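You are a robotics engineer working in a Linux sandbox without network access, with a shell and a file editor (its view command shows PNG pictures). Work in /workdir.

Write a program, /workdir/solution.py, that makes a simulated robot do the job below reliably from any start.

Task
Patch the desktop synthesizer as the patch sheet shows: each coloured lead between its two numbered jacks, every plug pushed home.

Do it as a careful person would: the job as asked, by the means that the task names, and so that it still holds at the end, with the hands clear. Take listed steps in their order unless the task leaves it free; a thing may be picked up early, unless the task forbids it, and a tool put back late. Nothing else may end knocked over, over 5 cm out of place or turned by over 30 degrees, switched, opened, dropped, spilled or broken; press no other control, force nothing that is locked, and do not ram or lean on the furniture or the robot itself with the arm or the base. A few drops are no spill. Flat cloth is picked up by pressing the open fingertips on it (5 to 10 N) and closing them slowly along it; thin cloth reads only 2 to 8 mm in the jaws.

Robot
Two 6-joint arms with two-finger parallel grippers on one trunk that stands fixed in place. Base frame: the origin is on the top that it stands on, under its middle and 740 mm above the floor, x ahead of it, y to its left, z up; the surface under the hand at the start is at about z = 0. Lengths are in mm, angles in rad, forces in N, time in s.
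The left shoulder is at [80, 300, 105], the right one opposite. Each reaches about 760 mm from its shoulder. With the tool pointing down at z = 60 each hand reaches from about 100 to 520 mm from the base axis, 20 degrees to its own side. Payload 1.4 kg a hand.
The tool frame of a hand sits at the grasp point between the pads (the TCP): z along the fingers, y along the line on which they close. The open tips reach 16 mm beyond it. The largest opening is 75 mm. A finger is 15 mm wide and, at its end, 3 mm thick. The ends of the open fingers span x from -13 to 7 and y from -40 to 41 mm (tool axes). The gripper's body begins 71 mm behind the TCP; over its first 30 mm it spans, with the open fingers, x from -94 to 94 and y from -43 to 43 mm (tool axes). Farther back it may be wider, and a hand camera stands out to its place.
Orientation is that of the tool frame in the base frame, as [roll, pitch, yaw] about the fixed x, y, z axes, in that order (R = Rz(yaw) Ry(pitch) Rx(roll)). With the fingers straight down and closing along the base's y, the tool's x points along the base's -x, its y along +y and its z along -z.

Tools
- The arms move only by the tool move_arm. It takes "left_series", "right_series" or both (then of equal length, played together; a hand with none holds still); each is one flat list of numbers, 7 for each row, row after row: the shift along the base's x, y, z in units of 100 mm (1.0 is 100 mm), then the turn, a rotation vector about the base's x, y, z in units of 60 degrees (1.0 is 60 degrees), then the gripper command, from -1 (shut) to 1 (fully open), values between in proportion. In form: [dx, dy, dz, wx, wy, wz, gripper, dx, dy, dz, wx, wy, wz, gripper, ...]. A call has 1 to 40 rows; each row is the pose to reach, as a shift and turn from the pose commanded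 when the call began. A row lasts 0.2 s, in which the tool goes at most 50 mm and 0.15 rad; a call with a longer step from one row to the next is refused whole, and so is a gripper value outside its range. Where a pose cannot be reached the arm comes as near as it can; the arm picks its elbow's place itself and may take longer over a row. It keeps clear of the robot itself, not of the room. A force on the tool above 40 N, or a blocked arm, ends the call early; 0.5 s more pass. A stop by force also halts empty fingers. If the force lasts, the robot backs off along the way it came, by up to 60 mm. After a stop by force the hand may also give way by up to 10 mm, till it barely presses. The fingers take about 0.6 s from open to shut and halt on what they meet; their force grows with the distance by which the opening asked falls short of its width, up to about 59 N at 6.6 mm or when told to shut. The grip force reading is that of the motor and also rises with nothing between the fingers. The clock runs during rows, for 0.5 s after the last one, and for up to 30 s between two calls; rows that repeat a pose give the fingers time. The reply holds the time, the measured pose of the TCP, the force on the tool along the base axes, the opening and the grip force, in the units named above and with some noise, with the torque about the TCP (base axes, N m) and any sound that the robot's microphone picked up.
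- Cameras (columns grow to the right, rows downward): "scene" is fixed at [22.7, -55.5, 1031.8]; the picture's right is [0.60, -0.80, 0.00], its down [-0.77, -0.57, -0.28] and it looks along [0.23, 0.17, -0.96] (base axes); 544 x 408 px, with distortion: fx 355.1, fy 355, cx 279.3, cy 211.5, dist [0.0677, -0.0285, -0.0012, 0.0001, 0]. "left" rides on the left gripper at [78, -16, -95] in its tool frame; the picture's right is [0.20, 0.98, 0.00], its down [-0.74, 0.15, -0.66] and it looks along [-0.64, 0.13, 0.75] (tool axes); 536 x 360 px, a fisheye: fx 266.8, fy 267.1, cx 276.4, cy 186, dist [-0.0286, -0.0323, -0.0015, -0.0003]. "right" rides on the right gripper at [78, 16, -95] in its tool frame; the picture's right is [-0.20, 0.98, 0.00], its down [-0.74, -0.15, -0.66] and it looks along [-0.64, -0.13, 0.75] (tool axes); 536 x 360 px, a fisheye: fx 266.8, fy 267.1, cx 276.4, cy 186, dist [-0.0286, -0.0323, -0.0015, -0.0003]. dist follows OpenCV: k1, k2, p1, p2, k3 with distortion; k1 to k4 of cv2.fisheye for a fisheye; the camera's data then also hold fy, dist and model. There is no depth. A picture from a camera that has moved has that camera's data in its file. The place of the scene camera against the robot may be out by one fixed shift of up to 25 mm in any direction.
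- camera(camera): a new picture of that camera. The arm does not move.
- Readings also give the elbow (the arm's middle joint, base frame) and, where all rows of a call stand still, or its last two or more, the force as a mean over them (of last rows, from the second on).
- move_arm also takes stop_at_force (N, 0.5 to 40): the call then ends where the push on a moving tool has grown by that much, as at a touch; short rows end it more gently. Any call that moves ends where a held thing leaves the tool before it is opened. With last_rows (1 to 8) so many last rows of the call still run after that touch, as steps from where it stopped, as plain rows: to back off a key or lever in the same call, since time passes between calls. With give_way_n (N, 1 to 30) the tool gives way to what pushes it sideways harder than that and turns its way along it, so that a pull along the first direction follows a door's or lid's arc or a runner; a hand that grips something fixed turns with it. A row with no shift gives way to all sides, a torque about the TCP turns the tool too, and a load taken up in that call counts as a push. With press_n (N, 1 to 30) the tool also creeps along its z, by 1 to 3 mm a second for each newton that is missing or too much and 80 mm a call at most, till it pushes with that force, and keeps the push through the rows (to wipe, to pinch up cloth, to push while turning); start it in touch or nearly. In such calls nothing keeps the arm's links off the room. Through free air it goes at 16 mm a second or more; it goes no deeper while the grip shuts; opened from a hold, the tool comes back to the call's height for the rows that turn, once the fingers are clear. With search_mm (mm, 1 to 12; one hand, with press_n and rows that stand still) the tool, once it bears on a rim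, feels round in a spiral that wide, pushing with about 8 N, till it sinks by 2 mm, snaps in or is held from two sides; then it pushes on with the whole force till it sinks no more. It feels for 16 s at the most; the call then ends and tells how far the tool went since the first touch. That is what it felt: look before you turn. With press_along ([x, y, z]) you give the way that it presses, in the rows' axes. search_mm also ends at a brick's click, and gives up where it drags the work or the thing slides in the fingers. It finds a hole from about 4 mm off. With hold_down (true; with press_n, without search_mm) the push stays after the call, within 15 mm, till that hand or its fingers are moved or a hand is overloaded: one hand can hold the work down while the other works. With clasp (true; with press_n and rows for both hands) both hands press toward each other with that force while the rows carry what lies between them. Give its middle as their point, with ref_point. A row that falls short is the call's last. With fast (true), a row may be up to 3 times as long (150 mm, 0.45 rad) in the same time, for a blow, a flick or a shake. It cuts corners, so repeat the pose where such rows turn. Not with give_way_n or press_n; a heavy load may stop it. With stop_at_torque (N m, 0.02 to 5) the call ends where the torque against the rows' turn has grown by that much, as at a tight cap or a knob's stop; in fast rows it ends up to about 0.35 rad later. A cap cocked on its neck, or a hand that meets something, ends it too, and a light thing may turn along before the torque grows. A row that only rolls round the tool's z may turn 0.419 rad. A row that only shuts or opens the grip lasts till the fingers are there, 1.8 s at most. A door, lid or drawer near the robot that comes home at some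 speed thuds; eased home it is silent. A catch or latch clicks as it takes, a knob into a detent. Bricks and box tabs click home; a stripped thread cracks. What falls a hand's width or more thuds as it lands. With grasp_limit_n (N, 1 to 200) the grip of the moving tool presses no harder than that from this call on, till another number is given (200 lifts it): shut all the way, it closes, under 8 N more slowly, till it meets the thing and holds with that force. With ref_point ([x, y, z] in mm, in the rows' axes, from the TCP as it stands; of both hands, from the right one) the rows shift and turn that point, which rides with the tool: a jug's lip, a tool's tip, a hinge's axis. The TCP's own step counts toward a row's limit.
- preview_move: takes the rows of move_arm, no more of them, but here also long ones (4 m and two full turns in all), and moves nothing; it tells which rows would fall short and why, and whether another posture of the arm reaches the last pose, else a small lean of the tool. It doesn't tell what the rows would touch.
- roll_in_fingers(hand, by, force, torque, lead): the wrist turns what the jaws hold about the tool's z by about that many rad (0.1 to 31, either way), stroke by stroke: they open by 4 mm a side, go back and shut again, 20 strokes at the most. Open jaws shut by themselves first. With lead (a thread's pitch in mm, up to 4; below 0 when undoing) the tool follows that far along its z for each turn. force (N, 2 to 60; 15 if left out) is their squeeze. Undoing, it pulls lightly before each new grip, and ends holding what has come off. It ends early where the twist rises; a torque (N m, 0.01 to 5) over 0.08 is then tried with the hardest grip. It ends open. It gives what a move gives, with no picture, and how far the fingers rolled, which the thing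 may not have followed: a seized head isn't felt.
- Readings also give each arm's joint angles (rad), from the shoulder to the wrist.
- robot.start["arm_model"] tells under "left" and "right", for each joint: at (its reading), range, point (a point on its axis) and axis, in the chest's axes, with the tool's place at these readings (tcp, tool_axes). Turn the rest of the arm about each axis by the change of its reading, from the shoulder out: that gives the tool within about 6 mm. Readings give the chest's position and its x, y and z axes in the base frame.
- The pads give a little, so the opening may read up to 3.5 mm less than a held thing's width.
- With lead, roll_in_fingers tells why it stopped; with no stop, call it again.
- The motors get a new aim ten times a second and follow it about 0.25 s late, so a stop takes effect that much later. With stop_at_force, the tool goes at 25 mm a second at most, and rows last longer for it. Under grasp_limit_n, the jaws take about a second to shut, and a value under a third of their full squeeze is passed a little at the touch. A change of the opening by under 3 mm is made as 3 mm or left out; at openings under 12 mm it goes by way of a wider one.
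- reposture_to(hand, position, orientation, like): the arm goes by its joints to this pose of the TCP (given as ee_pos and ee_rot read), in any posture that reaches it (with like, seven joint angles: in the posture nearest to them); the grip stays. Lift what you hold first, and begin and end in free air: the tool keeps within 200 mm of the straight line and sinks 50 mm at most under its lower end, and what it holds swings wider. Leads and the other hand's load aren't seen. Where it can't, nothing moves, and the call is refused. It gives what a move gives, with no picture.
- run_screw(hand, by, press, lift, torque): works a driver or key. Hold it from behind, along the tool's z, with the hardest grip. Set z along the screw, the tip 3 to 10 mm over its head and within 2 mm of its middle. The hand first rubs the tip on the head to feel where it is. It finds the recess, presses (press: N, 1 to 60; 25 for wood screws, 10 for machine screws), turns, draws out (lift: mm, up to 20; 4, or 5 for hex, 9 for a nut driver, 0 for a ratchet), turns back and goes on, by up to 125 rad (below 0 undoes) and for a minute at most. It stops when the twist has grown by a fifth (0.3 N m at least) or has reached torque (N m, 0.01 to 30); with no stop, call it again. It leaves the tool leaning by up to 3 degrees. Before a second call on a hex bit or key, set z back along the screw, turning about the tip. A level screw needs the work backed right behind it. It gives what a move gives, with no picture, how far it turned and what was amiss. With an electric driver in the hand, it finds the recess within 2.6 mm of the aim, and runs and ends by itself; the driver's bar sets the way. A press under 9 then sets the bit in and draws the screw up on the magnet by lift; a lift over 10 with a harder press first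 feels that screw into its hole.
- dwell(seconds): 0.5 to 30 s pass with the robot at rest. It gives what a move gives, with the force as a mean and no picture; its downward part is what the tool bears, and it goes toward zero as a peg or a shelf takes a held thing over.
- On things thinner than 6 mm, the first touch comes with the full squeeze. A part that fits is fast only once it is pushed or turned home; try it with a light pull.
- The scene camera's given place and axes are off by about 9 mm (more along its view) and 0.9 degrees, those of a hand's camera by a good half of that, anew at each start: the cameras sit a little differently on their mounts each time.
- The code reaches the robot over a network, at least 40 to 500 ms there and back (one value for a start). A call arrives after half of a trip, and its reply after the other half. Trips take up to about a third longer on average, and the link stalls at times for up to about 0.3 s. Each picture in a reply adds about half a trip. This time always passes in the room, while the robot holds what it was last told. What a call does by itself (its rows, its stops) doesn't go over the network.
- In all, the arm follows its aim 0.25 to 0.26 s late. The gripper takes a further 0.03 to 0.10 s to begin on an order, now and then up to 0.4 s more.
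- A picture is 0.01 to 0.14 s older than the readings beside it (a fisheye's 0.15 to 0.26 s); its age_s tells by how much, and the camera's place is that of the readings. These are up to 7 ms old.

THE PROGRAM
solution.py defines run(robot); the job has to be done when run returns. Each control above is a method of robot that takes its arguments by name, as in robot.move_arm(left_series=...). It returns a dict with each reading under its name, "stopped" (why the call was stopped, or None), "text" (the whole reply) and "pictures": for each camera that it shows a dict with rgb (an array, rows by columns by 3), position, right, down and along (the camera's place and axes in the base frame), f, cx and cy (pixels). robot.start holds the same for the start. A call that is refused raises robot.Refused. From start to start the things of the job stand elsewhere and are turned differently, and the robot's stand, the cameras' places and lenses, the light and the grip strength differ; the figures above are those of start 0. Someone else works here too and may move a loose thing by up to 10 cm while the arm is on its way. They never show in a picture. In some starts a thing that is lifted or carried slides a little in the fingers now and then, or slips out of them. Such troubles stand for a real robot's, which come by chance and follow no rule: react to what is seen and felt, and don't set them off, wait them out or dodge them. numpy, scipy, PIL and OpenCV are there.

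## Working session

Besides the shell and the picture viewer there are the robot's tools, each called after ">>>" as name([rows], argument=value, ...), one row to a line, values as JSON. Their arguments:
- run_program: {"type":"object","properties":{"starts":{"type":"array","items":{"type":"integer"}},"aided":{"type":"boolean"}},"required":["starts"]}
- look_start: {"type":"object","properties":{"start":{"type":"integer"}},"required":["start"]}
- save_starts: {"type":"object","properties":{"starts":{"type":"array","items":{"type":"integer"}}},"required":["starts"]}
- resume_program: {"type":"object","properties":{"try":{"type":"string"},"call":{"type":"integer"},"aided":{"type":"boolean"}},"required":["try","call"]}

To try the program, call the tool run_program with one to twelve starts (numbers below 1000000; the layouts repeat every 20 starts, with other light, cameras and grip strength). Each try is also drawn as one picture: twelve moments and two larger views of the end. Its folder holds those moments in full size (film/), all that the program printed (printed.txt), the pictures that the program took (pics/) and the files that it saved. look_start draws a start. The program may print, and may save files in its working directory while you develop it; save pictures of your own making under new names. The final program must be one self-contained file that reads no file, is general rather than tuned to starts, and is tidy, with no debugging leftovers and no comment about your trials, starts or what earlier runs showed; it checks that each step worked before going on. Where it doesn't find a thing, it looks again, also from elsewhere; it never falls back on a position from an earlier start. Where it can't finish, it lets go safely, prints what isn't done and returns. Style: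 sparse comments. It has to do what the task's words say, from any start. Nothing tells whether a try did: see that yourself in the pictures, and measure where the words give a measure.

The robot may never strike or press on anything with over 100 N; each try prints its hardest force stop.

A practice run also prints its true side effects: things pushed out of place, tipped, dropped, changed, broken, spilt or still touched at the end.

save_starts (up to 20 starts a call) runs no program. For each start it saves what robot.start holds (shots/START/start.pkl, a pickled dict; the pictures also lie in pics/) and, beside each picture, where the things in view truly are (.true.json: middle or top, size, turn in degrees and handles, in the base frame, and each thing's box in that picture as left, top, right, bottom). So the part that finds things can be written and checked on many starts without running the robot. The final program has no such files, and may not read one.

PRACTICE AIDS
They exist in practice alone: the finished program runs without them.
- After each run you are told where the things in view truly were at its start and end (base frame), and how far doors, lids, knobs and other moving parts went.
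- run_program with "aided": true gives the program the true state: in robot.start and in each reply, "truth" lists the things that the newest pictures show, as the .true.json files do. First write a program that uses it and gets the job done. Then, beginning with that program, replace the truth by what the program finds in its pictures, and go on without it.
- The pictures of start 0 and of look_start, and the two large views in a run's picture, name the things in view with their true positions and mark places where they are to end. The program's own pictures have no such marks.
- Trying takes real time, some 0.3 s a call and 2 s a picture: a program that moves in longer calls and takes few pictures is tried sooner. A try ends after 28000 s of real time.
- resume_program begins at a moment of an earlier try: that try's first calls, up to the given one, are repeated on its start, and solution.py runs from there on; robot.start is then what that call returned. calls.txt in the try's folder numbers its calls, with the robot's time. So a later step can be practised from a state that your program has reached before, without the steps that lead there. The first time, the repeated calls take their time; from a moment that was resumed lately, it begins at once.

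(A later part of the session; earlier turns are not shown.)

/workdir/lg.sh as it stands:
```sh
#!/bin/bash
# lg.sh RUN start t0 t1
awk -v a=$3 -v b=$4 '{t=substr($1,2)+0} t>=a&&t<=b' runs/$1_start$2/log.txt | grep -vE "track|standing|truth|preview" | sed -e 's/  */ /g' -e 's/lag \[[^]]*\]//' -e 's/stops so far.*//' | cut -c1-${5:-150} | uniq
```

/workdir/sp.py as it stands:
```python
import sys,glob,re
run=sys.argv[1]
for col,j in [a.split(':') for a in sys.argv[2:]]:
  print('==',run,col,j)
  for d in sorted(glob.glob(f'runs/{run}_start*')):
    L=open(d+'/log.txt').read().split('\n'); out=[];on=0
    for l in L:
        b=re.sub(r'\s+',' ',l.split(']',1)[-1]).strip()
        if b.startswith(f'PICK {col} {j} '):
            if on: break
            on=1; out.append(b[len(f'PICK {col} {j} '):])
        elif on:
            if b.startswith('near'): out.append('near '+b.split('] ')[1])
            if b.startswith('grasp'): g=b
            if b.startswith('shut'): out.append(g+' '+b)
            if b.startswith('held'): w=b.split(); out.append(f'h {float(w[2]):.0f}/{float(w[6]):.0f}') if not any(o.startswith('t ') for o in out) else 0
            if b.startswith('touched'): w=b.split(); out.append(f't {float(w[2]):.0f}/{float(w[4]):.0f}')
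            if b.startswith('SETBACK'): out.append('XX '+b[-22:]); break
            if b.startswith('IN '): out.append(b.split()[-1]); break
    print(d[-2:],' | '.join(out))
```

>>> run_program(starts=[87,88,89,90,91,92,93,94,95,96,97,98], aided=true)

```text
start 87: the program ran to its end; ended at 1097 s after 803 calls; force stops 0; side effects: none; picture: runs/025_start87/film.png
truly, at the start (base frame, mm): red patch lead middle [424.0, 465.0, 11.0]; red patch plug middle [260.0, 475.0, 15.0], turned 90.0 degrees; red patch plug middle [335.0, 449.0, 15.0], turned 90.0 degrees; yellow patch lead middle [424.0, 407.0, 11.0]; yellow patch plug middle [260.0, 417.0, 15.0], turned 90.0 degrees; yellow patch plug middle [335.0, 391.0, 15.0], turned 90.0 degrees; green patch lead middle [424.0, 349.0, 11.0]; green patch plug middle [260.0, 359.0, 15.0], turned 90.0 degrees; green patch plug middle [335.0, 333.0, 15.0], turned 90.0 degrees; blue patch lead middle [424.0, 291.0, 11.0]; blue patch plug middle [260.0, 301.0, 15.0], turned 90.0 degrees; blue patch plug middle [335.0, 275.0, 15.0], turned 90.0 degrees; orange patch lead middle [424.0, -195.0, 11.0]; orange patch plug middle [260.0, -185.0, 15.0], turned 90.0 degrees; orange patch plug middle [335.0, -211.0, 15.0], turned 90.0 degrees; purple patch lead middle [424.0, -265.0, 11.0]
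truly, at the end (base frame, mm): red patch lead middle [377.0, 237.0, 134.0]; red patch plug middle [347.0, 157.0, 56.0], turned 60.0 degrees; red patch plug middle [347.0, 199.0, 56.0], turned 112.0 degrees; yellow patch lead middle [321.0, 211.0, 145.0]; yellow patch plug middle [293.0, 115.0, 56.0], turned 113.0 degrees; yellow patch plug middle [293.0, 199.0, 56.0], turned 94.0 degrees; green patch lead middle [353.0, 150.0, 126.0]; green patch plug middle [347.0, 31.0, 56.0], turned 122.0 degrees; green patch plug middle [293.0, 157.0, 56.0], turned 96.0 degrees; blue patch lead middle [329.0, 104.0, 137.0]; blue patch plug middle [293.0, 31.0, 56.0], turned 149.0 degrees; blue patch plug middle [293.0, 73.0, 56.0], turned 111.0 degrees; orange patch lead middle [386.0, -45.0, 144.0]; orange patch plug middle [293.0, -11.0, 56.0], turned 84.0 degrees; orange patch plug middle [347.0, -53.0, 56.0], turned 156.0 degrees; purple patch lead middle [357.0, 38.0, 149.0]

start 88: the program ran to its end; ended at 1064 s after 784 calls; force stops 1, the hardest at 40 N; side effects: none; picture: runs/025_start88/film.png
truly, at the start (base frame, mm): red patch lead middle [374.0, 415.0, 11.0]; red patch plug middle [210.0, 425.0, 15.0], turned 90.0 degrees; red patch plug middle [285.0, 399.0, 15.0], turned 90.0 degrees; yellow patch lead middle [374.0, 357.0, 11.0]; yellow patch plug middle [210.0, 367.0, 15.0], turned 90.0 degrees; yellow patch plug middle [285.0, 341.0, 15.0], turned 90.0 degrees; green patch lead middle [374.0, 299.0, 11.0]; green patch plug middle [210.0, 309.0, 15.0], turned 90.0 degrees; green patch plug middle [285.0, 283.0, 15.0], turned 90.0 degrees; blue patch lead middle [374.0, 241.0, 11.0]; blue patch plug middle [210.0,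 251.0, 15.0], turned 90.0 degrees; blue patch plug middle [285.0, 225.0, 15.0], turned 90.0 degrees; orange patch lead middle [374.0, -245.0, 11.0]; orange patch plug middle [210.0, -235.0, 15.0], turned 90.0 degrees; orange patch plug middle [285.0, -261.0, 15.0], turned 90.0 degrees; purple patch lead middle [374.0, -315.0, 11.0]
truly, at the end (base frame, mm): red patch lead middle [330.0, 140.0, 166.0]; red patch plug middle [297.0, 107.0, 56.0], turned 61.0 degrees; red patch plug middle [297.0, 149.0, 56.0], turned 111.0 degrees; yellow patch lead middle [272.0, 159.0, 145.0]; yellow patch plug middle [243.0, 65.0, 56.0], turned 94.0 degrees; yellow patch plug middle [243.0, 149.0, 56.0], turned 95.0 degrees; green patch lead middle [302.0, 94.0, 136.0]; green patch plug middle [297.0, -19.0, 56.0], turned 122.0 degrees; green patch plug middle [243.0, 107.0, 56.0], turned 114.0 degrees; blue patch lead middle [280.0, 66.0, 130.0]; blue patch plug middle [243.0, -19.0, 56.0], turned 97.0 degrees; blue patch plug middle [243.0, 23.0, 56.0], turned 113.0 degrees; orange patch lead middle [335.0, -96.0, 146.0]; orange patch plug middle [243.0, -61.0, 56.0], turned 86.0 degrees; orange patch plug middle [297.0, -103.0, 56.0], turned 141.0 degrees; purple patch lead middle [302.0, -9.0, 152.0]

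start 89: the program ran to its end; ended at 972 s after 780 calls; force stops 1, the hardest at 40 N; side effects: none; picture: runs/025_start89/film.png
truly, at the start (base frame, mm): red patch lead middle [374.0, 415.0, 11.0]; red patch plug middle [210.0, 425.0, 15.0], turned 90.0 degrees; red patch plug middle [285.0, 399.0, 15.0], turned 90.0 degrees; yellow patch lead middle [374.0, 357.0, 11.0]; yellow patch plug middle [210.0, 367.0, 15.0], turned 90.0 degrees; yellow patch plug middle [285.0, 341.0, 15.0], turned 90.0 degrees; green patch lead middle [374.0, 299.0, 11.0]; green patch plug middle [210.0, 309.0, 15.0], turned 90.0 degrees; green patch plug middle [285.0, 283.0, 15.0], turned 90.0 degrees; blue patch lead middle [374.0, 241.0, 11.0]; blue patch plug middle [210.0, 251.0, 15.0], turned 90.0 degrees; blue patch plug middle [285.0, 225.0, 15.0], turned 90.0 degrees; orange patch lead middle [374.0, -245.0, 11.0]; orange patch plug middle [210.0, -235.0, 15.0], turned 90.0 degrees; orange patch plug middle [285.0, -261.0, 15.0], turned 90.0 degrees; purple patch lead middle [374.0, -315.0, 11.0]
truly, at the end (base frame, mm): red patch lead middle [337.0, 154.0, 157.0]; red patch plug middle [297.0, 107.0, 56.0], turned 59.0 degrees; red patch plug middle [297.0, 149.0, 56.0], turned 95.0 degrees; yellow patch lead middle [274.0, 159.0, 143.0]; yellow patch plug middle [243.0, 65.0, 56.0], turned 94.0 degrees; yellow patch plug middle [243.0, 149.0, 56.0], turned 97.0 degrees; green patch lead middle [306.0, 96.0, 125.0]; green patch plug middle [297.0, -19.0, 56.0], turned 129.0 degrees; green patch plug middle [243.0, 107.0, 56.0], turned 97.0 degrees; blue patch lead middle [279.0, 69.0, 124.0]; blue patch plug middle [243.0, -19.0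, 56.0], turned 96.0 degrees; blue patch plug middle [243.0, 23.0, 56.0], turned 114.0 degrees; orange patch lead middle [333.0, -88.0, 145.0]; orange patch plug middle [243.0, -61.0, 56.0], turned 86.0 degrees; orange patch plug middle [297.0, -103.0, 56.0], turned -111.0 degrees; purple patch lead middle [298.0, -8.0, 155.0]

start 90: the program ran to its end; ended at 1226 s after 800 calls; force stops 0; side effects: none; picture: runs/025_start90/film.png
truly, at the start (base frame, mm): red patch lead middle [374.0, 315.0, 11.0]; red patch plug middle [210.0, 325.0, 15.0], turned 90.0 degrees; red patch plug middle [285.0, 299.0, 15.0], turned 90.0 degrees; yellow patch lead middle [374.0, 257.0, 11.0]; yellow patch plug middle [210.0, 267.0, 15.0], turned 90.0 degrees; yellow patch plug middle [285.0, 241.0, 15.0], turned 90.0 degrees; green patch lead middle [374.0, 199.0, 11.0]; green patch plug middle [210.0, 209.0, 15.0], turned 90.0 degrees; green patch plug middle [285.0, 183.0, 15.0], turned 90.0 degrees; blue patch lead middle [374.0, 141.0, 11.0]; blue patch plug middle [210.0, 151.0, 15.0], turned 90.0 degrees; blue patch plug middle [285.0, 125.0, 15.0], turned 90.0 degrees; orange patch lead middle [374.0, -345.0, 11.0]; orange patch plug middle [210.0, -335.0, 15.0], turned 90.0 degrees; orange patch plug middle [285.0, -361.0, 15.0], turned 90.0 degrees; purple patch lead middle [374.0, -415.0, 11.0]
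truly, at the end (base frame, mm): red patch lead middle [326.0, 53.0, 158.0]; red patch plug middle [297.0, 7.0, 56.0], turned 61.0 degrees; red patch plug middle [297.0, 49.0, 56.0], turned 114.0 degrees; yellow patch lead middle [268.0, 62.0, 144.0]; yellow patch plug middle [243.0, -35.0, 56.0], turned 95.0 degrees; yellow patch plug middle [243.0, 49.0, 56.0], turned 115.0 degrees; green patch lead middle [301.0, -7.0, 135.0]; green patch plug middle [297.0, -119.0, 56.0], turned 86.0 degrees; green patch plug middle [243.0, 7.0, 56.0], turned 98.0 degrees; blue patch lead middle [280.0, -34.0, 130.0]; blue patch plug middle [243.0, -119.0, 56.0], turned 76.0 degrees; blue patch plug middle [243.0, -77.0, 56.0], turned 116.0 degrees; orange patch lead middle [334.0, -198.0, 146.0]; orange patch plug middle [243.0, -161.0, 56.0], turned 84.0 degrees; orange patch plug middle [297.0, -203.0, 56.0], turned 132.0 degrees; purple patch lead middle [308.0, -109.0, 148.0]
[1111] SETBACK yellow 11 the grasp missed

start 91: the program ran to its end; ended at 1010 s after 783 calls; force stops 0; side effects: none; picture: runs/025_start91/film.png
truly, at the start (base frame, mm): red patch lead middle [374.0, 365.0, 11.0]; red patch plug middle [210.0, 375.0, 15.0], turned 90.0 degrees; red patch plug middle [285.0, 349.0, 15.0], turned 90.0 degrees; yellow patch lead middle [374.0, 307.0, 11.0]; yellow patch plug middle [210.0, 317.0, 15.0], turned 90.0 degrees; yellow patch plug middle [285.0, 291.0, 15.0], turned 90.0 degrees; green patch lead middle [374.0, 249.0, 11.0]; green patch plug middle [210.0, 259.0, 15.0], turned 90.0 degrees; green patch plug middle [285.0, 233.0, 15.0], turned 90.0 degrees; blue patch lead middle [374.0, 191.0, 11.0]; blue patch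 plug middle [210.0, 201.0, 15.0], turned 90.0 degrees; blue patch plug middle [285.0, 175.0, 15.0], turned 90.0 degrees; orange patch lead middle [374.0, -295.0, 11.0]; orange patch plug middle [210.0, -285.0, 15.0], turned 90.0 degrees; orange patch plug middle [285.0, -311.0, 15.0], turned 90.0 degrees; purple patch lead middle [374.0, -365.0, 11.0]
truly, at the end (base frame, mm): red patch lead middle [332.0, 99.0, 161.0]; red patch plug middle [297.0, 57.0, 56.0], turned 79.0 degrees; red patch plug middle [297.0, 99.0, 56.0], turned 113.0 degrees; yellow patch lead middle [267.0, 109.0, 147.0]; yellow patch plug middle [243.0, 15.0, 56.0], turned 97.0 degrees; yellow patch plug middle [243.0, 99.0, 56.0], turned 97.0 degrees; green patch lead middle [303.0, 45.0, 133.0]; green patch plug middle [297.0, -69.0, 56.0], turned 117.0 degrees; green patch plug middle [243.0, 57.0, 56.0], turned 98.0 degrees; blue patch lead middle [280.0, 17.0, 127.0]; blue patch plug middle [243.0, -69.0, 56.0], turned 97.0 degrees; blue patch plug middle [243.0, -27.0, 56.0], turned 115.0 degrees; orange patch lead middle [335.0, -126.0, 141.0]; orange patch plug middle [243.0, -111.0, 56.0], turned 84.0 degrees; orange patch plug middle [297.0, -153.0, 58.0], turned -132.0 degrees; purple patch lead middle [299.0, -61.0, 155.0]

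start 92: the program ran to its end; ended at 1232 s after 758 calls; force stops 0; side effects: none; picture: runs/025_start92/film.png
truly, at the start (base frame, mm): red patch lead middle [424.0, 365.0, 11.0]; red patch plug middle [260.0, 375.0, 15.0], turned 90.0 degrees; red patch plug middle [335.0, 349.0, 15.0], turned 90.0 degrees; yellow patch lead middle [424.0, 307.0, 11.0]; yellow patch plug middle [260.0, 317.0, 15.0], turned 90.0 degrees; yellow patch plug middle [335.0, 291.0, 15.0], turned 90.0 degrees; green patch lead middle [424.0, 249.0, 11.0]; green patch plug middle [260.0, 259.0, 15.0], turned 90.0 degrees; green patch plug middle [335.0, 233.0, 15.0], turned 90.0 degrees; blue patch lead middle [424.0, 191.0, 11.0]; blue patch plug middle [260.0, 201.0, 15.0], turned 90.0 degrees; blue patch plug middle [335.0, 175.0, 15.0], turned 90.0 degrees; orange patch lead middle [424.0, -295.0, 11.0]; orange patch plug middle [260.0, -285.0, 15.0], turned 90.0 degrees; orange patch plug middle [335.0, -311.0, 15.0], turned 90.0 degrees; purple patch lead middle [424.0, -365.0, 11.0]
truly, at the end (base frame, mm): red patch lead middle [379.0, 89.0, 167.0]; red patch plug middle [347.0, 57.0, 56.0], turned 61.0 degrees; red patch plug middle [347.0, 99.0, 56.0], turned 111.0 degrees; yellow patch lead middle [318.0, 109.0, 147.0]; yellow patch plug middle [293.0, 15.0, 56.0], turned 111.0 degrees; yellow patch plug middle [293.0, 99.0, 56.0], turned 97.0 degrees; green patch lead middle [352.0, 45.0, 136.0]; green patch plug middle [347.0, -69.0, 56.0], turned 112.0 degrees; green patch plug middle [293.0, 57.0, 56.0], turned 97.0 degrees; blue patch lead middle [331.0, 15.0, 130.0]; blue patch plug middle [293.0, -69.0, 56.0], turned 97.0 degrees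; blue patch plug middle [293.0, -27.0, 56.0], turned 113.0 degrees; orange patch lead middle [385.0, -130.0, 141.0]; orange patch plug middle [293.0, -111.0, 56.0], turned 71.0 degrees; orange patch plug middle [347.0, -153.0, 56.0], turned -130.0 degrees; purple patch lead middle [350.0, -59.0, 154.0]

start 93: the program ran to its end; ended at 1053 s after 749 calls; force stops 0; side effects: none; picture: runs/025_start93/film.png
truly, at the start (base frame, mm): red patch lead middle [374.0, 515.0, 11.0]; red patch plug middle [210.0, 525.0, 15.0], turned 90.0 degrees; red patch plug middle [285.0, 499.0, 15.0], turned 90.0 degrees; yellow patch lead middle [374.0, 457.0, 11.0]; yellow patch plug middle [210.0, 467.0, 15.0], turned 90.0 degrees; yellow patch plug middle [285.0, 441.0, 15.0], turned 90.0 degrees; green patch lead middle [374.0, 399.0, 11.0]; green patch plug middle [210.0, 409.0, 15.0], turned 90.0 degrees; green patch plug middle [285.0, 383.0, 15.0], turned 90.0 degrees; blue patch lead middle [374.0, 341.0, 11.0]; blue patch plug middle [210.0, 351.0, 15.0], turned 90.0 degrees; blue patch plug middle [285.0, 325.0, 15.0], turned 90.0 degrees; orange patch lead middle [370.0, -170.0, 11.0]; orange patch plug middle [206.0, -162.0, 15.0], turned 91.0 degrees; orange patch plug middle [281.0, -187.0, 15.0], turned 91.0 degrees; purple patch lead middle [371.0, -240.0, 11.0]
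truly, at the end (base frame, mm): red patch lead middle [333.0, 237.0, 165.0]; red patch plug middle [297.0, 207.0, 56.0], turned 59.0 degrees; red patch plug middle [297.0, 249.0, 56.0], turned 96.0 degrees; yellow patch lead middle [275.0, 259.0, 143.0]; yellow patch plug middle [243.0, 165.0, 56.0], turned 96.0 degrees; yellow patch plug middle [243.0, 249.0, 56.0], turned 96.0 degrees; green patch lead middle [304.0, 194.0, 135.0]; green patch plug middle [297.0, 81.0, 56.0], turned 99.0 degrees; green patch plug middle [243.0, 207.0, 56.0], turned 93.0 degrees; blue patch lead middle [281.0, 165.0, 129.0]; blue patch plug middle [243.0, 81.0, 56.0], turned 96.0 degrees; blue patch plug middle [243.0, 123.0, 56.0], turned 94.0 degrees; orange patch lead middle [336.0, 14.0, 138.0]; orange patch plug middle [243.0, 39.0, 56.0], turned 68.0 degrees; orange patch plug middle [297.0, -3.0, 56.0], turned -112.0 degrees; purple patch lead middle [301.0, 89.0, 153.0]

start 94: the program ran to its end; ended at 985 s after 802 calls; force stops 1, the hardest at 40 N; side effects: none; picture: runs/025_start94/film.png
truly, at the start (base frame, mm): red patch lead middle [363.0, 413.0, 11.0]; red patch plug middle [199.0, 425.0, 15.0], turned 89.0 degrees; red patch plug middle [274.0, 399.0, 15.0], turned 89.0 degrees; yellow patch lead middle [362.0, 356.0, 11.0]; yellow patch plug middle [198.0, 367.0, 15.0], turned 89.0 degrees; yellow patch plug middle [273.0, 341.0, 15.0], turned 89.0 degrees; green patch lead middle [362.0, 297.0, 11.0]; green patch plug middle [198.0, 309.0, 15.0], turned 89.0 degrees; green patch plug middle [273.0, 283.0, 15.0], turned 89.0 degrees; blue patch lead middle [361.0, 240.0, 11.0]; blue patch plug middle [197.0, 251.0,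 15.0], turned 89.0 degrees; blue patch plug middle [272.0, 225.0, 15.0], turned 89.0 degrees; orange patch lead middle [374.0, -245.0, 11.0]; orange patch plug middle [210.0, -235.0, 15.0], turned 90.0 degrees; orange patch plug middle [285.0, -261.0, 15.0], turned 90.0 degrees; purple patch lead middle [374.0, -315.0, 11.0]
truly, at the end (base frame, mm): red patch lead middle [311.0, 173.0, 129.0]; red patch plug middle [297.0, 107.0, 56.0], turned 61.0 degrees; red patch plug middle [297.0, 149.0, 56.0], turned 97.0 degrees; yellow patch lead middle [281.0, 151.0, 139.0]; yellow patch plug middle [243.0, 65.0, 56.0], turned 78.0 degrees; yellow patch plug middle [243.0, 149.0, 56.0], turned 111.0 degrees; green patch lead middle [301.0, 95.0, 128.0]; green patch plug middle [297.0, -19.0, 56.0], turned 87.0 degrees; green patch plug middle [243.0, 107.0, 56.0], turned 111.0 degrees; blue patch lead middle [281.0, 57.0, 135.0]; blue patch plug middle [243.0, -19.0, 56.0], turned 96.0 degrees; blue patch plug middle [243.0, 23.0, 56.0], turned 111.0 degrees; orange patch lead middle [334.0, -96.0, 146.0]; orange patch plug middle [243.0, -61.0, 56.0], turned 84.0 degrees; orange patch plug middle [297.0, -103.0, 56.0], turned 158.0 degrees; purple patch lead middle [301.0, -8.0, 153.0]
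[290] SETBACK green 5 the grasp missed
[308] SETBACK green 5 the grasp missed

start 95: the program ran to its end; ended at 1033 s after 787 calls; force stops 1, the hardest at 40 N; side effects: none; picture: runs/025_start95/film.png
truly, at the start (base frame, mm): red patch lead middle [374.0, 415.0, 11.0]; red patch plug middle [210.0, 425.0, 15.0], turned 90.0 degrees; red patch plug middle [285.0, 399.0, 15.0], turned 90.0 degrees; yellow patch lead middle [374.0, 357.0, 11.0]; yellow patch plug middle [210.0, 367.0, 15.0], turned 90.0 degrees; yellow patch plug middle [285.0, 341.0, 15.0], turned 90.0 degrees; green patch lead middle [374.0, 299.0, 11.0]; green patch plug middle [210.0, 309.0, 15.0], turned 90.0 degrees; green patch plug middle [285.0, 283.0, 15.0], turned 90.0 degrees; blue patch lead middle [374.0, 241.0, 11.0]; blue patch plug middle [210.0, 251.0, 15.0], turned 90.0 degrees; blue patch plug middle [285.0, 225.0, 15.0], turned 90.0 degrees; orange patch lead middle [374.0, -245.0, 11.0]; orange patch plug middle [210.0, -235.0, 15.0], turned 90.0 degrees; orange patch plug middle [285.0, -261.0, 15.0], turned 90.0 degrees; purple patch lead middle [374.0, -315.0, 11.0]
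truly, at the end (base frame, mm): red patch lead middle [328.0, 138.0, 168.0]; red patch plug middle [297.0, 107.0, 56.0], turned 62.0 degrees; red patch plug middle [297.0, 149.0, 56.0], turned 114.0 degrees; yellow patch lead middle [271.0, 160.0, 144.0]; yellow patch plug middle [243.0, 65.0, 56.0], turned 117.0 degrees; yellow patch plug middle [243.0, 149.0, 56.0], turned 98.0 degrees; green patch lead middle [303.0, 93.0, 136.0]; green patch plug middle [297.0, -19.0, 56.0], turned 90.0 degrees; green patch plug middle [243.0, 107.0, 56.0], turned 98.0 degrees; blue patch lead middle [279.0, 65.0, 131.0]; blue patch plug middle [243.0, -19.0, 56.0], turned 107.0 degrees; blue patch plug middle [243.0, 23.0, 56.0], turned 116.0 degrees; orange patch lead middle [335.0, -96.0, 146.0]; orange patch plug middle [243.0, -61.0, 56.0], turned 83.0 degrees; orange patch plug middle [297.0, -103.0, 56.0], turned 158.0 degrees; purple patch lead middle [303.0, -8.0, 152.0]

start 96: the program ran to its end; ended at 940 s after 750 calls; force stops 0; side effects: none; picture: runs/025_start96/film.png
truly, at the start (base frame, mm): red patch lead middle [374.0, 365.0, 11.0]; red patch plug middle [210.0, 375.0, 15.0], turned 90.0 degrees; red patch plug middle [285.0, 349.0, 15.0], turned 90.0 degrees; yellow patch lead middle [374.0, 307.0, 11.0]; yellow patch plug middle [210.0, 317.0, 15.0], turned 90.0 degrees; yellow patch plug middle [285.0, 291.0, 15.0], turned 90.0 degrees; green patch lead middle [374.0, 249.0, 11.0]; green patch plug middle [210.0, 259.0, 15.0], turned 90.0 degrees; green patch plug middle [285.0, 233.0, 15.0], turned 90.0 degrees; blue patch lead middle [374.0, 191.0, 11.0]; blue patch plug middle [210.0, 201.0, 15.0], turned 90.0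 degrees; blue patch plug middle [285.0, 175.0, 15.0], turned 90.0 degrees; orange patch lead middle [374.0, -295.0, 11.0]; orange patch plug middle [210.0, -285.0, 15.0], turned 90.0 degrees; orange patch plug middle [285.0, -311.0, 15.0], turned 90.0 degrees; purple patch lead middle [374.0, -365.0, 11.0]
truly, at the end (base frame, mm): red patch lead middle [326.0, 89.0, 168.0]; red patch plug middle [297.0, 57.0, 56.0], turned 60.0 degrees; red patch plug middle [297.0, 99.0, 56.0], turned 114.0 degrees; yellow patch lead middle [268.0, 112.0, 145.0]; yellow patch plug middle [243.0, 15.0, 56.0], turned 114.0 degrees; yellow patch plug middle [243.0, 99.0, 56.0], turned 113.0 degrees; green patch lead middle [301.0, 44.0, 138.0]; green patch plug middle [297.0, -69.0, 56.0], turned 102.0 degrees; green patch plug middle [243.0, 57.0, 56.0], turned 112.0 degrees; blue patch lead middle [280.0, 14.0, 132.0]; blue patch plug middle [243.0, -69.0, 56.0], turned 98.0 degrees; blue patch plug middle [243.0, -27.0, 56.0], turned 112.0 degrees; orange patch lead middle [333.0, -137.0, 146.0]; orange patch plug middle [243.0, -111.0, 56.0], turned 66.0 degrees; orange patch plug middle [297.0, -153.0, 56.0], turned -132.0 degrees; purple patch lead middle [299.0, -59.0, 155.0]

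start 97: the program ran to its end; ended at 1125 s after 808 calls; force stops 0; side effects: none; picture: runs/025_start97/film.png
truly, at the start (base frame, mm): red patch lead middle [374.0, 415.0, 11.0]; red patch plug middle [210.0, 425.0, 15.0], turned 90.0 degrees; red patch plug middle [285.0, 399.0, 15.0], turned 90.0 degrees; yellow patch lead middle [374.0, 357.0, 11.0]; yellow patch plug middle [210.0, 367.0, 15.0], turned 90.0 degrees; yellow patch plug middle [285.0, 341.0, 15.0], turned 90.0 degrees; green patch lead middle [374.0, 299.0, 11.0]; green patch plug middle [210.0, 309.0, 15.0], turned 90.0 degrees; green patch plug middle [285.0, 283.0, 15.0], turned 90.0 degrees; blue patch lead middle [374.0, 241.0, 11.0]; blue patch plug middle [210.0, 251.0, 15.0], turned 90.0 degrees; blue patch plug middle [285.0, 225.0, 15.0], turned 90.0 degrees; orange patch lead middle [374.0, -245.0, 11.0]; orange patch plug middle [210.0, -235.0, 15.0], turned 90.0 degrees; orange patch plug middle [285.0, -261.0, 15.0], turned 90.0 degrees; purple patch lead middle [374.0, -315.0, 11.0]
truly, at the end (base frame, mm): red patch lead middle [331.0, 143.0, 164.0]; red patch plug middle [297.0, 107.0, 56.0], turned 59.0 degrees; red patch plug middle [297.0, 149.0, 56.0], turned 108.0 degrees; yellow patch lead middle [270.0, 158.0, 146.0]; yellow patch plug middle [243.0, 65.0, 56.0], turned 95.0 degrees; yellow patch plug middle [243.0, 149.0, 56.0], turned 96.0 degrees; green patch lead middle [302.0, 97.0, 134.0]; green patch plug middle [297.0, -19.0, 56.0], turned 103.0 degrees; green patch plug middle [243.0, 107.0, 56.0], turned 97.0 degrees; blue patch lead middle [280.0, 66.0, 129.0]; blue patch plug middle [243.0, -19.0, 56.0], turned 95.0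 degrees; blue patch plug middle [243.0, 23.0, 56.0], turned 114.0 degrees; orange patch lead middle [334.0, -97.0, 147.0]; orange patch plug middle [243.0, -61.0, 56.0], turned 84.0 degrees; orange patch plug middle [297.0, -103.0, 56.0], turned 158.0 degrees; purple patch lead middle [305.0, -9.0, 151.0]

start 98: the program ran to its end; ended at 1206 s after 859 calls; force stops 1, the hardest at 40 N; side effects: none; picture: runs/025_start98/film.png
truly, at the start (base frame, mm): red patch lead middle [374.0, 415.0, 11.0]; red patch plug middle [210.0, 425.0, 15.0], turned 90.0 degrees; red patch plug middle [285.0, 399.0, 15.0], turned 90.0 degrees; yellow patch lead middle [374.0, 357.0, 11.0]; yellow patch plug middle [210.0, 367.0, 15.0], turned 90.0 degrees; yellow patch plug middle [285.0, 341.0, 15.0], turned 90.0 degrees; green patch lead middle [374.0, 299.0, 11.0]; green patch plug middle [210.0, 309.0, 15.0], turned 90.0 degrees; green patch plug middle [285.0, 283.0, 15.0], turned 90.0 degrees; blue patch lead middle [374.0, 241.0, 11.0]; blue patch plug middle [210.0, 251.0, 15.0], turned 90.0 degrees; blue patch plug middle [285.0, 225.0, 15.0], turned 90.0 degrees; orange patch lead middle [374.0, -245.0, 11.0]; orange patch plug middle [210.0, -235.0, 15.0], turned 90.0 degrees; orange patch plug middle [285.0, -261.0, 15.0], turned 90.0 degrees; purple patch lead middle [374.0, -315.0, 11.0]
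truly, at the end (base frame, mm): red patch lead middle [322.0, 167.0, 129.0]; red patch plug middle [297.0, 107.0, 56.0], turned 60.0 degrees; red patch plug middle [297.0, 149.0, 56.0], turned 112.0 degrees; yellow patch lead middle [275.0, 157.0, 144.0]; yellow patch plug middle [243.0, 65.0, 56.0], turned 97.0 degrees; yellow patch plug middle [243.0, 149.0, 56.0], turned 97.0 degrees; green patch lead middle [329.0, 25.0, 91.0]; green patch plug middle [243.0, 107.0, 56.0], turned 98.0 degrees; green patch plug middle [297.0, -19.0, 56.0], turned -122.0 degrees; blue patch lead middle [226.0, -26.0, 75.0]; blue patch plug middle [243.0, 23.0, 56.0], turned 150.0 degrees; blue patch plug middle [317.0, -17.0, 57.0], turned -125.0 degrees; orange patch lead middle [334.0, -96.0, 147.0]; orange patch plug middle [243.0, -61.0, 56.0], turned 86.0 degrees; orange patch plug middle [297.0, -103.0, 56.0], turned 140.0 degrees; purple patch lead middle [304.0, -10.0, 151.0]
[883] SETBACK blue 13 its plug was not found
[915] SETBACK blue 13 its plug was not found
[947] SETBACK blue 13 its plug was not found
[979] SETBACK blue 13 its plug was not found
[1012] SETBACK blue 13 its plug was not found
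[1044] SETBACK blue 13 its plug was not found
Not done: the blue lead is not home in jack 13
```

```bash
cd /workdir; grep -H variant runs/025*/log.txt | sed 's/.*start//; s/\/log.*variant//' | tr '\n' ';'; python sp.py 025 blue:13 orange:7 green:5 | cut -c1-185; grep -H -E "pop|SNAG|TRACE|STOP|stopped" runs/025*/log.txt | grep -v preview | sed 's/runs.025_start//; s/lag \[[^]]*\]//; s/  */ /g' | cut -c1-220
```

```text
== 025 blue 13
87 [-64.1 215.6 -33.6] -13 5 | near -10 9 1.00 10 | grasp [73.4 24. 0.8] shut [ 0.1 0.1 -1.9] 12.50 | h 74/19 | h 73/19 | t 79/19 | True
88 [-67.9 218.9 -26. ] -12 15 | near -12 13 0.93 18 | grasp [72.9 16. 0.9] shut [-0.6 -0.6 -5.5] 12.70 | h 72/18 | h 73/18 | t 76/18 | True
89 [-65.1 216.8 -33.8] -15 7 | near -11 13 0.95 13 | grasp [69.3 16. 0.8] shut [-0.5 -1.3 -5.3] 12.90 | h 69/18 | h 69/18 | t 73/18 | True
90 [-65.8 218.4 -33.8] -20 0 | near -9 17 0.94 5 | grasp [65.1 0. 0.6] shut [ 0.4 0.3 -5.4] 12.60 | h 64/20 | h 64/21 | t 71/20 | True
91 [-66.4 219.9 -33.9] -17 9 | near -16 9 0.99 10 | grasp [73. 20. 1.5] shut [ 0. -2.1 -4.3] 12.60 | h 72/21 | h 73/21 | t 77/21 | True
92 [-68.7 219. -26.7] -20 11 | near -18 17 0.96 17 | grasp [69.7 12. 0.4] shut [-1.3 -0.8 -6.1] 12.70 | h 69/17 | h 70/17 | t 72/17 | True
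93 [-64.5 215.7 -28.6] -19 12 | near -17 15 0.96 17 | grasp [71.3 20. 1.7] shut [-1. -1.5 -4.9] 13.00 | h 71/18 | h 71/18 | t 78/19 | True
94 [-78.3 224.1 -35.8] -8 2 | near -5 4 1.00 3 | grasp [66.9 16. 1.1] shut [0.3 0.9 0.8] 12.70 | h 66/20 | h 66/20 | t 74/20 | True
95 [-63.7 212.2 -24. ] -13 17 | near -13 15 1.00 19 | grasp [71.3 32. 1.8] shut [-1.3 -2.9 -5.3] 12.90 | h 71/18 | h 71/18 | t 71/18 | True
96 [-63.8 215.2 -35.1] -14 0 | near -11 6 0.99 9 | grasp [72.4 28. 1. ] shut [ 1.1 -1.7 -0.9] 12.50 | h 72/21 | h 72/22 | t 72/22 | True
97 [-63.7 217. -34.1] -15 1 | near -11 9 0.97 9 | grasp [73.9 20. 1.9] shut [ 1.6 -1.6 -3.7] 12.70 | h 73/20 | h 74/20 | t 76/20 | True
98 
== 025 orange 7
87 [ 18.9 -258.1 -34.3] 34 -2 | near 38 6 0.76 2 | grasp [68.2 -4. 0.8] shut [ 2.3 -0.9 -4.4] 12.70 | h 69/21 | h 69/21 | t 78/21 | True
88 [ 18.3 -256. -32.3] 40 3 | near 37 1 0.96 7 | grasp [ 69.4 -16. 0.5] shut [ 1.7 -0.9 1.1] 12.70 | h 69/22 | h 69/21 | t 78/21 | True
89 [ 7. -252. -29.] 63 15 | near 63 22 0.85 21 | grasp [60. 0. 0.] shut [ 0.1 -0.2 -6. ] 12.60 | h 60/19 | h 61/19 | t 64/19 | True
90 [ 21.3 -257.7 -39.5] 39 -1 | near 39 1 1.00 4 | grasp [ 73.9 -16. 0. ] shut [ 2.8 -3.8 5.1] 12.60 | h 73/21 | h 73/21 | t 80/21 | True
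91 [ 5. -251.6 -27.2] 64 16 | near 66 17 0.90 18 | grasp [64.9 0. 0.1] shut [-0.6 0.3 -6.9] 12.60 | h 65/16 | h 65/16 | t 70/17 | True
92 [ 5.8 -251. -26.6] 63 16 | near 63 22 0.85 20 | grasp [60.4 0. 0. ] shut [ 0.5 -0.1 -5.5] 12.70 | h 60/18 | h 60/18 | t 62/18 | True
93 [ 8.5 -279.8 -33.6] 61 3 | near 66 12 0.80 12 | grasp [62.5 0. 0. ] shut [ 0.6 -0.3 -4.9] 12.60 | h 63/19 | h 62/19 | t 64/19 | True
94 [ 17.5 -258. -35.9] 38 -5 | near 40 0 0.95 4 | grasp [ 71.9 -20. 1.1] shut [ 2.4 -1.9 3.2] 12.70 | h 71/23 | h 71/22 | t 77/22 | True
95 [ 18.8 -255.7 -34.7] 41 3 | near 41 0 0.86 7 | grasp [ 71.9 -20. 0. ] shut [ 3.5 -1.9 2.2] 12.90 | h 72/23 | h 73/22 | t 78/22 | True
96 [ 8.2 -253.6 -28.3] 63 13 | near 65 21 0.86 18 | grasp [61.3 0. 0. ] shut [-0.2 -0.6 -5.6] 12.50 | h 61/18 | h 62/18 | t 64/18 | True
97 [ 18.7 -257.5 -38.4] 38 -1 | near 39 0 0.89 4 | grasp [ 71.6 -20. 1.5] shut [ 2.7 -4.1 4.3] 12.70 | h 71/23 | h 71/23 | t 72/23 | True
98 [ 16.3 -260.8 -33.4] 39 -5 | near 42 -1 0.87 4 | grasp [ 72. -16. 1.2] shut [ 1.7 -0.7 1.4] 12.60 | h 71/22 | h 72/22 | t 75/22 | True
== 025 green 5
87 [-68.9 290. -37.5] -49 0 | near -47 4 0.97 2 | grasp [62.5 4. 0. ] shut [-3.5 -3.5 5.8] 12.50 | h 63/22 | h 62/22 | t 60/22 | True
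88 [-71.8 290.7 -32.8] -49 3 | near -47 2 0.94 2 | grasp [64.9 4. 0.4] shut [-3. -4.5 5.9] 12.40 | h 65/22 | h 65/22 | t 61/23 | True
89 [-64.7 292.3 -32.2] -51 4 | near -49 5 1.00 5 | grasp [61.4 4. 0. ] shut [-3.1 -2.8 5.3] 12.60 | h 61/20 | h 61/20 | t 58/21 | False
90 [-66.8 282.3 -31.7] -42 2 | near -43 4 1.00 3 | grasp [66.2 0. 0. ] shut [-0.5 -0.2 -1.6] 12.60 | h 66/20 | h 66/20 | t 66/20 | True
91 [-65.4 293.1 -34.6] -46 0 | near -49 4 0.96 5 | grasp [66.4 0. 0. ] shut [-1.5 -2.1 -1.1] 12.60 | h 66/20 | h 67/20 | t 69/20 | True
92 [-65.8 291.2 -31.3] -48 4 | near -48 6 0.83 7 | grasp [60.4 4. 0. ] shut [-1.8 -2.6 3.8] 12.50 | h 60/21 | h 61/21 | t 59/21 | True
93 [-71.3 282.5 -28.1] -47 12 | near -44 2 0.95 7 | grasp [68.8 0. 0. ] shut [-1.1 -3.1 1.2] 12.60 | h 69/20 | h 69/21 | t 68/21 | True
94 [-75.2 287.6 -36. ] 123 0 | near -44 6 0.88 7 | grasp [60.6 4. 0. ] shut [-8.9 5.7 7.8] 0.00 | XX een 5 the grasp missed
95 [-66.7 278.9 -31.6] -36 4 | near -40 3 0.93 5 | grasp [67.8 0. 0.3] shut [-0.5 2.1 0.3] 12.90 | h 67/18 | h 67/18 | t 67/18 | True
96 [-66.6 280.1 -27.8] -39 14 | near -40 7 0.98 12 | grasp [63.5 0. 0. ] shut [-1.5 0.2 -0.3] 12.50 | h 63/19 | h 63/19 | t 65/19 | True
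97 [-67.4 292.7 -34.2] -44 0 | near -48 4 0.97 3 | grasp [62.3 4. 0.1] shut [-3.6 -3.8 5.6] 12.40 | h 62/20 | h 62/20 | t 59/21 | True
98 [ 22. 243.2 -34.5] -33 2 | near -30 4 0.95 5 | grasp [74.7 16. 0. ] shut [ -6.1 -12.2 1.9] 12.90 | h 75/23 | h 75/23 | t 81/23 | False
88/log.txt:[342.1] mv l [264.2 -20.6 68.1] F [ 0.7 -0.8 3. ] w 0.00 heard: snap stops so far: 1, the hardest at 40 N stopped in row 3 (left hand): the force on the tool passed its limit at 40 N (the readings are from aft
89/log.txt:[308.8] mv l [263.9 -21. 93.7] F [ 1.6 -0.7 2.1] w 3.10 stopped in row 4 (left hand): the held thing left the tool; the commanded pose is now the measured one
89/log.txt:[351.7] mv l [278.9 -15.6 73.7] F [0.5 0. 3.4] w 12.90 heard: snap stops so far: 1, the hardest at 40 N stopped in row 5 (left hand): the force on the tool passed its limit at 40 N (the readings are from after
94/log.txt:[371.9] mv l [280. -23.2 67. ] F [ 0. -0.6 2.7] w 13.00 heard: snap stops so far: 1, the hardest at 40 N stopped in row 5 (left hand): the force on the tool passed its limit at 40 N (the readings are from afte
95/log.txt:[471.2] mv r [281.3 -99.4 77.5] F [-1.3 -0.4 1.4] w 13.20 heard: snap stops so far: 1, the hardest at 40 N stopped in row 3 (right hand): the force on the tool passed its limit at 40 N (the readings are from a
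98/log.txt:[396.7] mv l [295.3 -26.2 82.9] F [ 0.1 -2.3 3. ] w 12.90 heard: snap stops so far: 1, the hardest at 40 N stopped in row 5 (left hand): the force on the tool passed its limit at 40 N (the readings are from af
```

```bash
cd /workdir; grep -H INSPECT runs/025*/log.txt | sed 's/runs.025_start//; s/  */ /g; s/\/log.txt//' | python -c "
import sys,re
for l in sys.stdin: print(re.sub(r'(\d+\.\d)\d+',r'\1',l).replace(', ',',').strip()[:330])"; grep -h seated runs/025*/log.txt | awk '{print $NF}' | sort -n | uniq -c | tr '\n' ' ' | sed 's/  */ /g'
```

```text
87:[1086.4] INSPECT {1: [3.0],2: [3.0,3.5],10: [1.5,1.5],5: [2.0,1.0,2.0],14: [2.0,1.0,1.0],7: [1.0],15: [0.0,-0.5],3: [2.0,0.5],8: [2.0,2.5],16: [2.5,2.0],12: [0.5,0.0,0.0],13: [0.5,0.0,-0.5],9: [2.0,2.0],11: [2.0,2.0,2.0]} [set(),set(),set(),set()]
88:[1053.2] INSPECT {1: [2.5],2: [2.5,2.5],10: [1.5,2.0],5: [2.0,0.5,2.0],14: [1.5,1.0,0.5],7: [1.0],15: [0.5,0.0],3: [2.0],8: [3.5],16: [2.0,2.0],12: [1.0,0.0,0.5],13: [0.5,0.0,0.0],9: [2.0,2.0],11: [1.5,1.5,1.5]} [set(),set(),set(),set()]
89:[962.5] INSPECT {1: [2.0],2: [2.0,2.0],10: [1.0,1.5],5: [1.5,0.5,1.5],14: [1.5,0.5,0.5],7: [1.5,1.0],15: [0.5,0.0],3: [1.5,0.5],8: [2.0],16: [2.0,2.5],12: [0.5,0.0,0.5],13: [0.5,0.5,0.0],9: [1.0,1.5],11: [1.5,1.5,1.5]} [set(),set(),set(),set()]
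90:[1214.2] INSPECT {1: [1.5],2: [1.5],10: [1.0,1.0],5: [2.0,1.5],14: [0.5,0.5,0.5],7: [1.0,1.5],15: [0.5,0.5],3: [1.0,1.0,1.0],8: [2.5,2.5],16: [1.5,2.5],12: [0.5,0.0,0.5],13: [0.5,0.0,0.0],9: [0.5,0.5],11: [1.0,1.0,1.5]} [set(),set(),set(),set()]
91:[1000.5] INSPECT {1: [1.5],2: [1.0],10: [1.0,1.5],5: [1.5,1.5,2.0],14: [1.0,1.5,1.0],7: [2.5],15: [1.0,0.5],3: [1.0,0.5],8: [3.5],16: [2.0,2.5],12: [1.0,0.0,0.5],13: [0.5,0.5,0.0],9: [0.5,1.0],11: [1.0,1.0,2.0]} [set(),set(),set(),set()]
92:[1219.9] INSPECT {1: [2.0],2: [1.5,1.5],10: [1.0,1.0],5: [2.0,1.0,1.5],14: [1.0,0.5,0.5],7: [1.0,1.5],15: [0.0,0.0],3: [1.0,0.5],8: [2.5,2.0],16: [2.0,2.0],12: [0.5,0.0,0.0],13: [0.5,0.0,-0.5],9: [0.5,1.0],11: [1.0,1.0,1.5]} [set(),set(),set(),set()]
93:[1041.7] INSPECT {1: [2.0],2: [1.5,2.0],10: [0.5,1.0],5: [1.5,0.5,1.5],14: [1.0,0.5,0.0],7: [1.5],15: [0.5,0.0],3: [0.5,0.5,0.5],8: [3.5,2.0],16: [2.0,2.0],12: [0.0,0.0,0.0],13: [0.0,0.5,-0.5],9: [1.0,1.5],11: [1.0,0.5,1.5]} [set(),set(),set(),set()]
94:[975.3] INSPECT {1: [3.0],2: [2.0,2.5],10: [1.0,2.0],5: [2.0,1.0],14: [1.5,0.5,0.0],7: [0.5,1.0],15: [0.5,0.0],3: [1.5,1.0],8: [3.0,2.0],16: [1.5,1.5],12: [0.5,0.0,0.5],13: [0.5,0.5,0.0],9: [1.0,1.5],11: [1.5,1.0,1.0]} [set(),set(),set(),set()]
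95:[1023.2] INSPECT {1: [2.5],2: [2.0,3.0],10: [1.5,1.5],5: [2.0,0.5,2.0],14: [1.5,1.0,1.0],7: [1.5],15: [1.0,0.5],3: [1.5,0.5],8: [6.0,2.5],16: [2.5,2.5],12: [1.0,0.5,0.5],13: [0.5,0.5,0.0],9: [1.5,1.5],11: [1.5,1.5,1.5]} [set(),set(),set(),set()]
96:[930.2] INSPECT {1: [2.5],2: [2.5,2.5],10: [0.5,1.5],5: [1.5,1.0],14: [1.5,0.5,0.5],7: [1.5,1.5],15: [0.5,0.0],3: [1.5,1.0],8: [3.5,2.5],16: [1.5,2.5],12: [0.0,0.0,0.5],13: [0.5,0.5,0.0],9: [1.0,1.5],11: [1.0,1.5,1.5]} [set(),set(),set(),set()]
97:[1077.5] INSPECT {1: [2.0],2: [2.0,1.5],10: [1.0,1.5],5: [1.5,1.5,3.0],14: [1.0,1.5,1.5],7: [2.5,2.0],15: [1.0,1.0],3: [1.0,1.0],8: [8.0],16: [2.5,3.0],12: [0.5,0.0,1.0],13: [0.0,1.0,0.5],9: [1.0,1.5],11: [1.5,1.0,2.5]} [set(),set(),set(),set()]
97:[1114.2] INSPECT {1: [2.0],2: [2.0,2.0],10: [1.0,1.0],5: [1.5,3.0,1.5],14: [1.5,1.5,1.5],7: [2.5,2.0],15: [1.5,1.0],3: [1.5,1.0],8: [3.5,8.0],16: [3.0,3.5],12: [0.5,0.5,0.0],13: [1.0,0.5,0.0],9: [1.0,1.5],11: [2.5,1.5,1.0]} [set(),set(),set(),set()]
98:[1196.0] INSPECT {1: [3.0],2: [2.5],10: [1.5,2.0],5: [2.5,1.5],14: [1.5,1.0],7: [1.0,1.0],15: [0.5,0.0],3: [1.5,0.5],8: [5.5,2.0],16: [3.0,2.5],12: [1.0,0.5,0.0],9: [2.0,2.0],11: [2.0,2.0,1.5]} [set(),set(),set(),set()]
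 1 -1.00 11 -0.50 75 0.00 2 None 60 0.50 17 1.00 1 1.50 
```

```bash
cd /workdir; grep -n "PICK orange 7\|IN orange 7" runs/025_start91/log.txt; t0=$(grep "PICK orange 7" runs/025_start91/log.txt | head -1 | sed 's/^\[\([0-9]*\).*/\1/'); ./lg.sh 025 91 $((t0+28)) $((t0+75)) 150 | head -50; grep "truth" runs/025_start91/log.txt | head -2 | cut -c1-300
```

```text
506:[406.7] PICK orange 7 [   5.  -251.6  -27.2] 64 16
608:[490.3] IN orange 7 True
[434.8] mv r [ 318.5 -141.8 103.2]  F [-0.5 -0.9 2.2] w 12.60
[434.8] pic 77 r hover
[434.8] held slant 70.22 side 0.08 reach 17.05 grip [2.4 0.1 1.9] clear 0.99 trust 0.99
[436.9] mv r [ 319.7 -140.7 103.7]  F [0. 0.7 1.1] w 12.60
[437.7] mv r [ 319.8 -140. 104.4]  F [ 0.4 -0.8 -0.4] w 12.60
[437.7] miss [0.1 0.3] 2 [-0.1 -0.1]
[439.3] mv r [ 320.9 -139.7 91.3]  F [-2.4 -2. 4.1] w 12.60
[439.3] touch [ 1.2 -0. -1.7] [-2.4 -2. 4.1]
[442.4] mv r [ 320.6 -139.6 90.8]  F [ 0.1 -0.1 7.6] w 12.60
[442.4] pic 78 r land
[442.4] landed orange 7 [ 1.2 0.3 -1.3] across [-0.2 -0.1 -0.4] 0.62
[444.5] mv r [ 321.2 -140. 89.9]  F [ 0.3 -0.4 4.6] w 13.60
[447.3] mv r [ 299.8 -150.3 86.2]  F [ 0.8 0.2 -4.5] w 13.60
[447.3] pic 79 r arc
[447.3] arc [-1.7 -0.5 31.4] proud 19.00 lead -1.00
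[449.8] mv r [ 300.1 -150.7 86.2]  F [ 0.9 0.2 -4.6] w 12.80
[451.0] mv r [ 301.5 -149. 78.8]  F [0.3 0.3 9.2] w 12.80
[451.0] push 7 [ 0.9 0.2 24. ] [0.3 0.3 9.2]
[452.2] mv r [ 300.7 -148.9 67.5]  F [ 1.2 1.2 11.6] w 12.80
[452.2] push 13 [ 0. 0.3 12.6] [ 1.2 1.2 11.6]
[453.5] mv r [ 299.4 -150.1 65.1]  F [ 0.9 1.7 18.9] w 12.80
[453.5] push 18 [-1.2 -0.9 10.3] [ 0.9 1.7 18.9]
[455.2] mv r [ 297.2 -150.6 61.8]  F [-3.7 -1.2 21.8] w 12.80
[455.2] push 23 [-3.4 -1.5 7. ] [-3.7 -1.2 21.8]
[456.8] mv r [ 297.3 -151.7 61.7]  F [ 0.8 1.3 27.2] w 12.80
[456.8] push 28 [-3.4 -2.5 6.9] [ 0.8 1.3 27.2]
[458.2] mv r [ 302.1 -149.1 68.4]  F [-1.8 -1. 2.6] w 12.80
[459.6] mv r [ 301.9 -148.9 68.4]  F [ 0.3 -0.3 1.8] w 13.60
[459.6] pic 80 r arc
[459.6] arc [ 0.2 -0.5 13.3] proud 2.00 lead -1.00
[462.0] mv r [ 302.1 -149.1 68.4]  F [-1.1 0.5 2.7] w 12.80
[463.2] mv r [ 301.2 -149. 67.2]  F [-1.5 -1.3 12.4] w 12.80
[463.2] push 7 [-0.2 -0.5 12.1] [-1.5 -1.3 12.4]
[464.5] mv r [ 300.6 -148.4 66.2]  F [ 0.2 -0.4 19.8] w 12.80
[464.5] push 13 [-0.8 0.1 11.1] [ 0.2 -0.4 19.8]
[465.7] mv r [ 298.5 -151.3 61.9]  F [-0.8 0.1 20.1] w 12.80
[465.7] push 18 [-3. -2.8 6.9] [-0.8 0.1 20.1]
[467.4] mv r [ 296.6 -150.2 61.4]  F [-1.2 -1.7 24. ] w 12.80
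[467.4] push 23 [-4.8 -1.8 6.4] [-1.2 -1.7 24. ]
[469.1] mv r [ 297.3 -152.1 61.1]  F [ 1.1 1.1 28.3] w 12.80
[469.1] push 28 [-4.1 -3.6 6.1] [ 1.1 1.1 28.3]
[470.5] mv r [ 301.3 -148.1 67.9]  F [-2.1 -1.2 4.7] w 12.80
[471.3] mv r [ 302. -148.4 68.1]  F [-0.3 0.1 4.6] w 13.40
[471.3] pic 81 r arc
[471.3] arc [ 0.1 -0.4 13.3] proud 1.50 lead -1.00
[473.9] mv r [ 302. -148.4 68.1]  F [-1.3 -1.1 5.6] w 12.80
[475.1] mv r [ 300.9 -147.8 67.8]  F [-1.3 -1.8 14.9] w 12.80
[475.1] push 7 [-0.7 0.2 13. ] [-1.3 -1.8 14.9]
[476.3] mv r [ 301. -149.7 65.6]  F [-0.6 -0.3 18.3] w 12.80
[476.3] push 13 [-0.5 -1.7 10.8] [-0.6 -0.3 18.3]
[218.4]    truth [('red', [297.0, 57.0, 56.0], 0), ('red', [297.0, 99.0, 56.0], 0), ('yel', [210.0, 317.0, 15.0], 90), ('yel', [285.0, 291.0, 15.0], 90), ('gre', [210.0, 259.0, 15.0], 90), ('gre', [285.0, 233.0, 15.0], 90), ('blu', [210.0, 201.0, 15.0], 90), ('ora', [210.0, -285.0, 15.0], 90), ('ora
[341.4]    truth [('red', [297.0, 57.0, 56.0], 0), ('red', [297.0, 99.0, 56.0], 0), ('yel', [209.0, 317.0, 15.0], 90), ('yel', [285.0, 291.0, 15.0], 90), ('gre', [297.0, -69.0, 56.0], 1), ('gre', [243.0, 57.0, 56.0], 0), ('blu', [210.0, 201.0, 15.0], 90), ('blu', [285.0, 175.0, 15.0], 90), ('ora', [
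```

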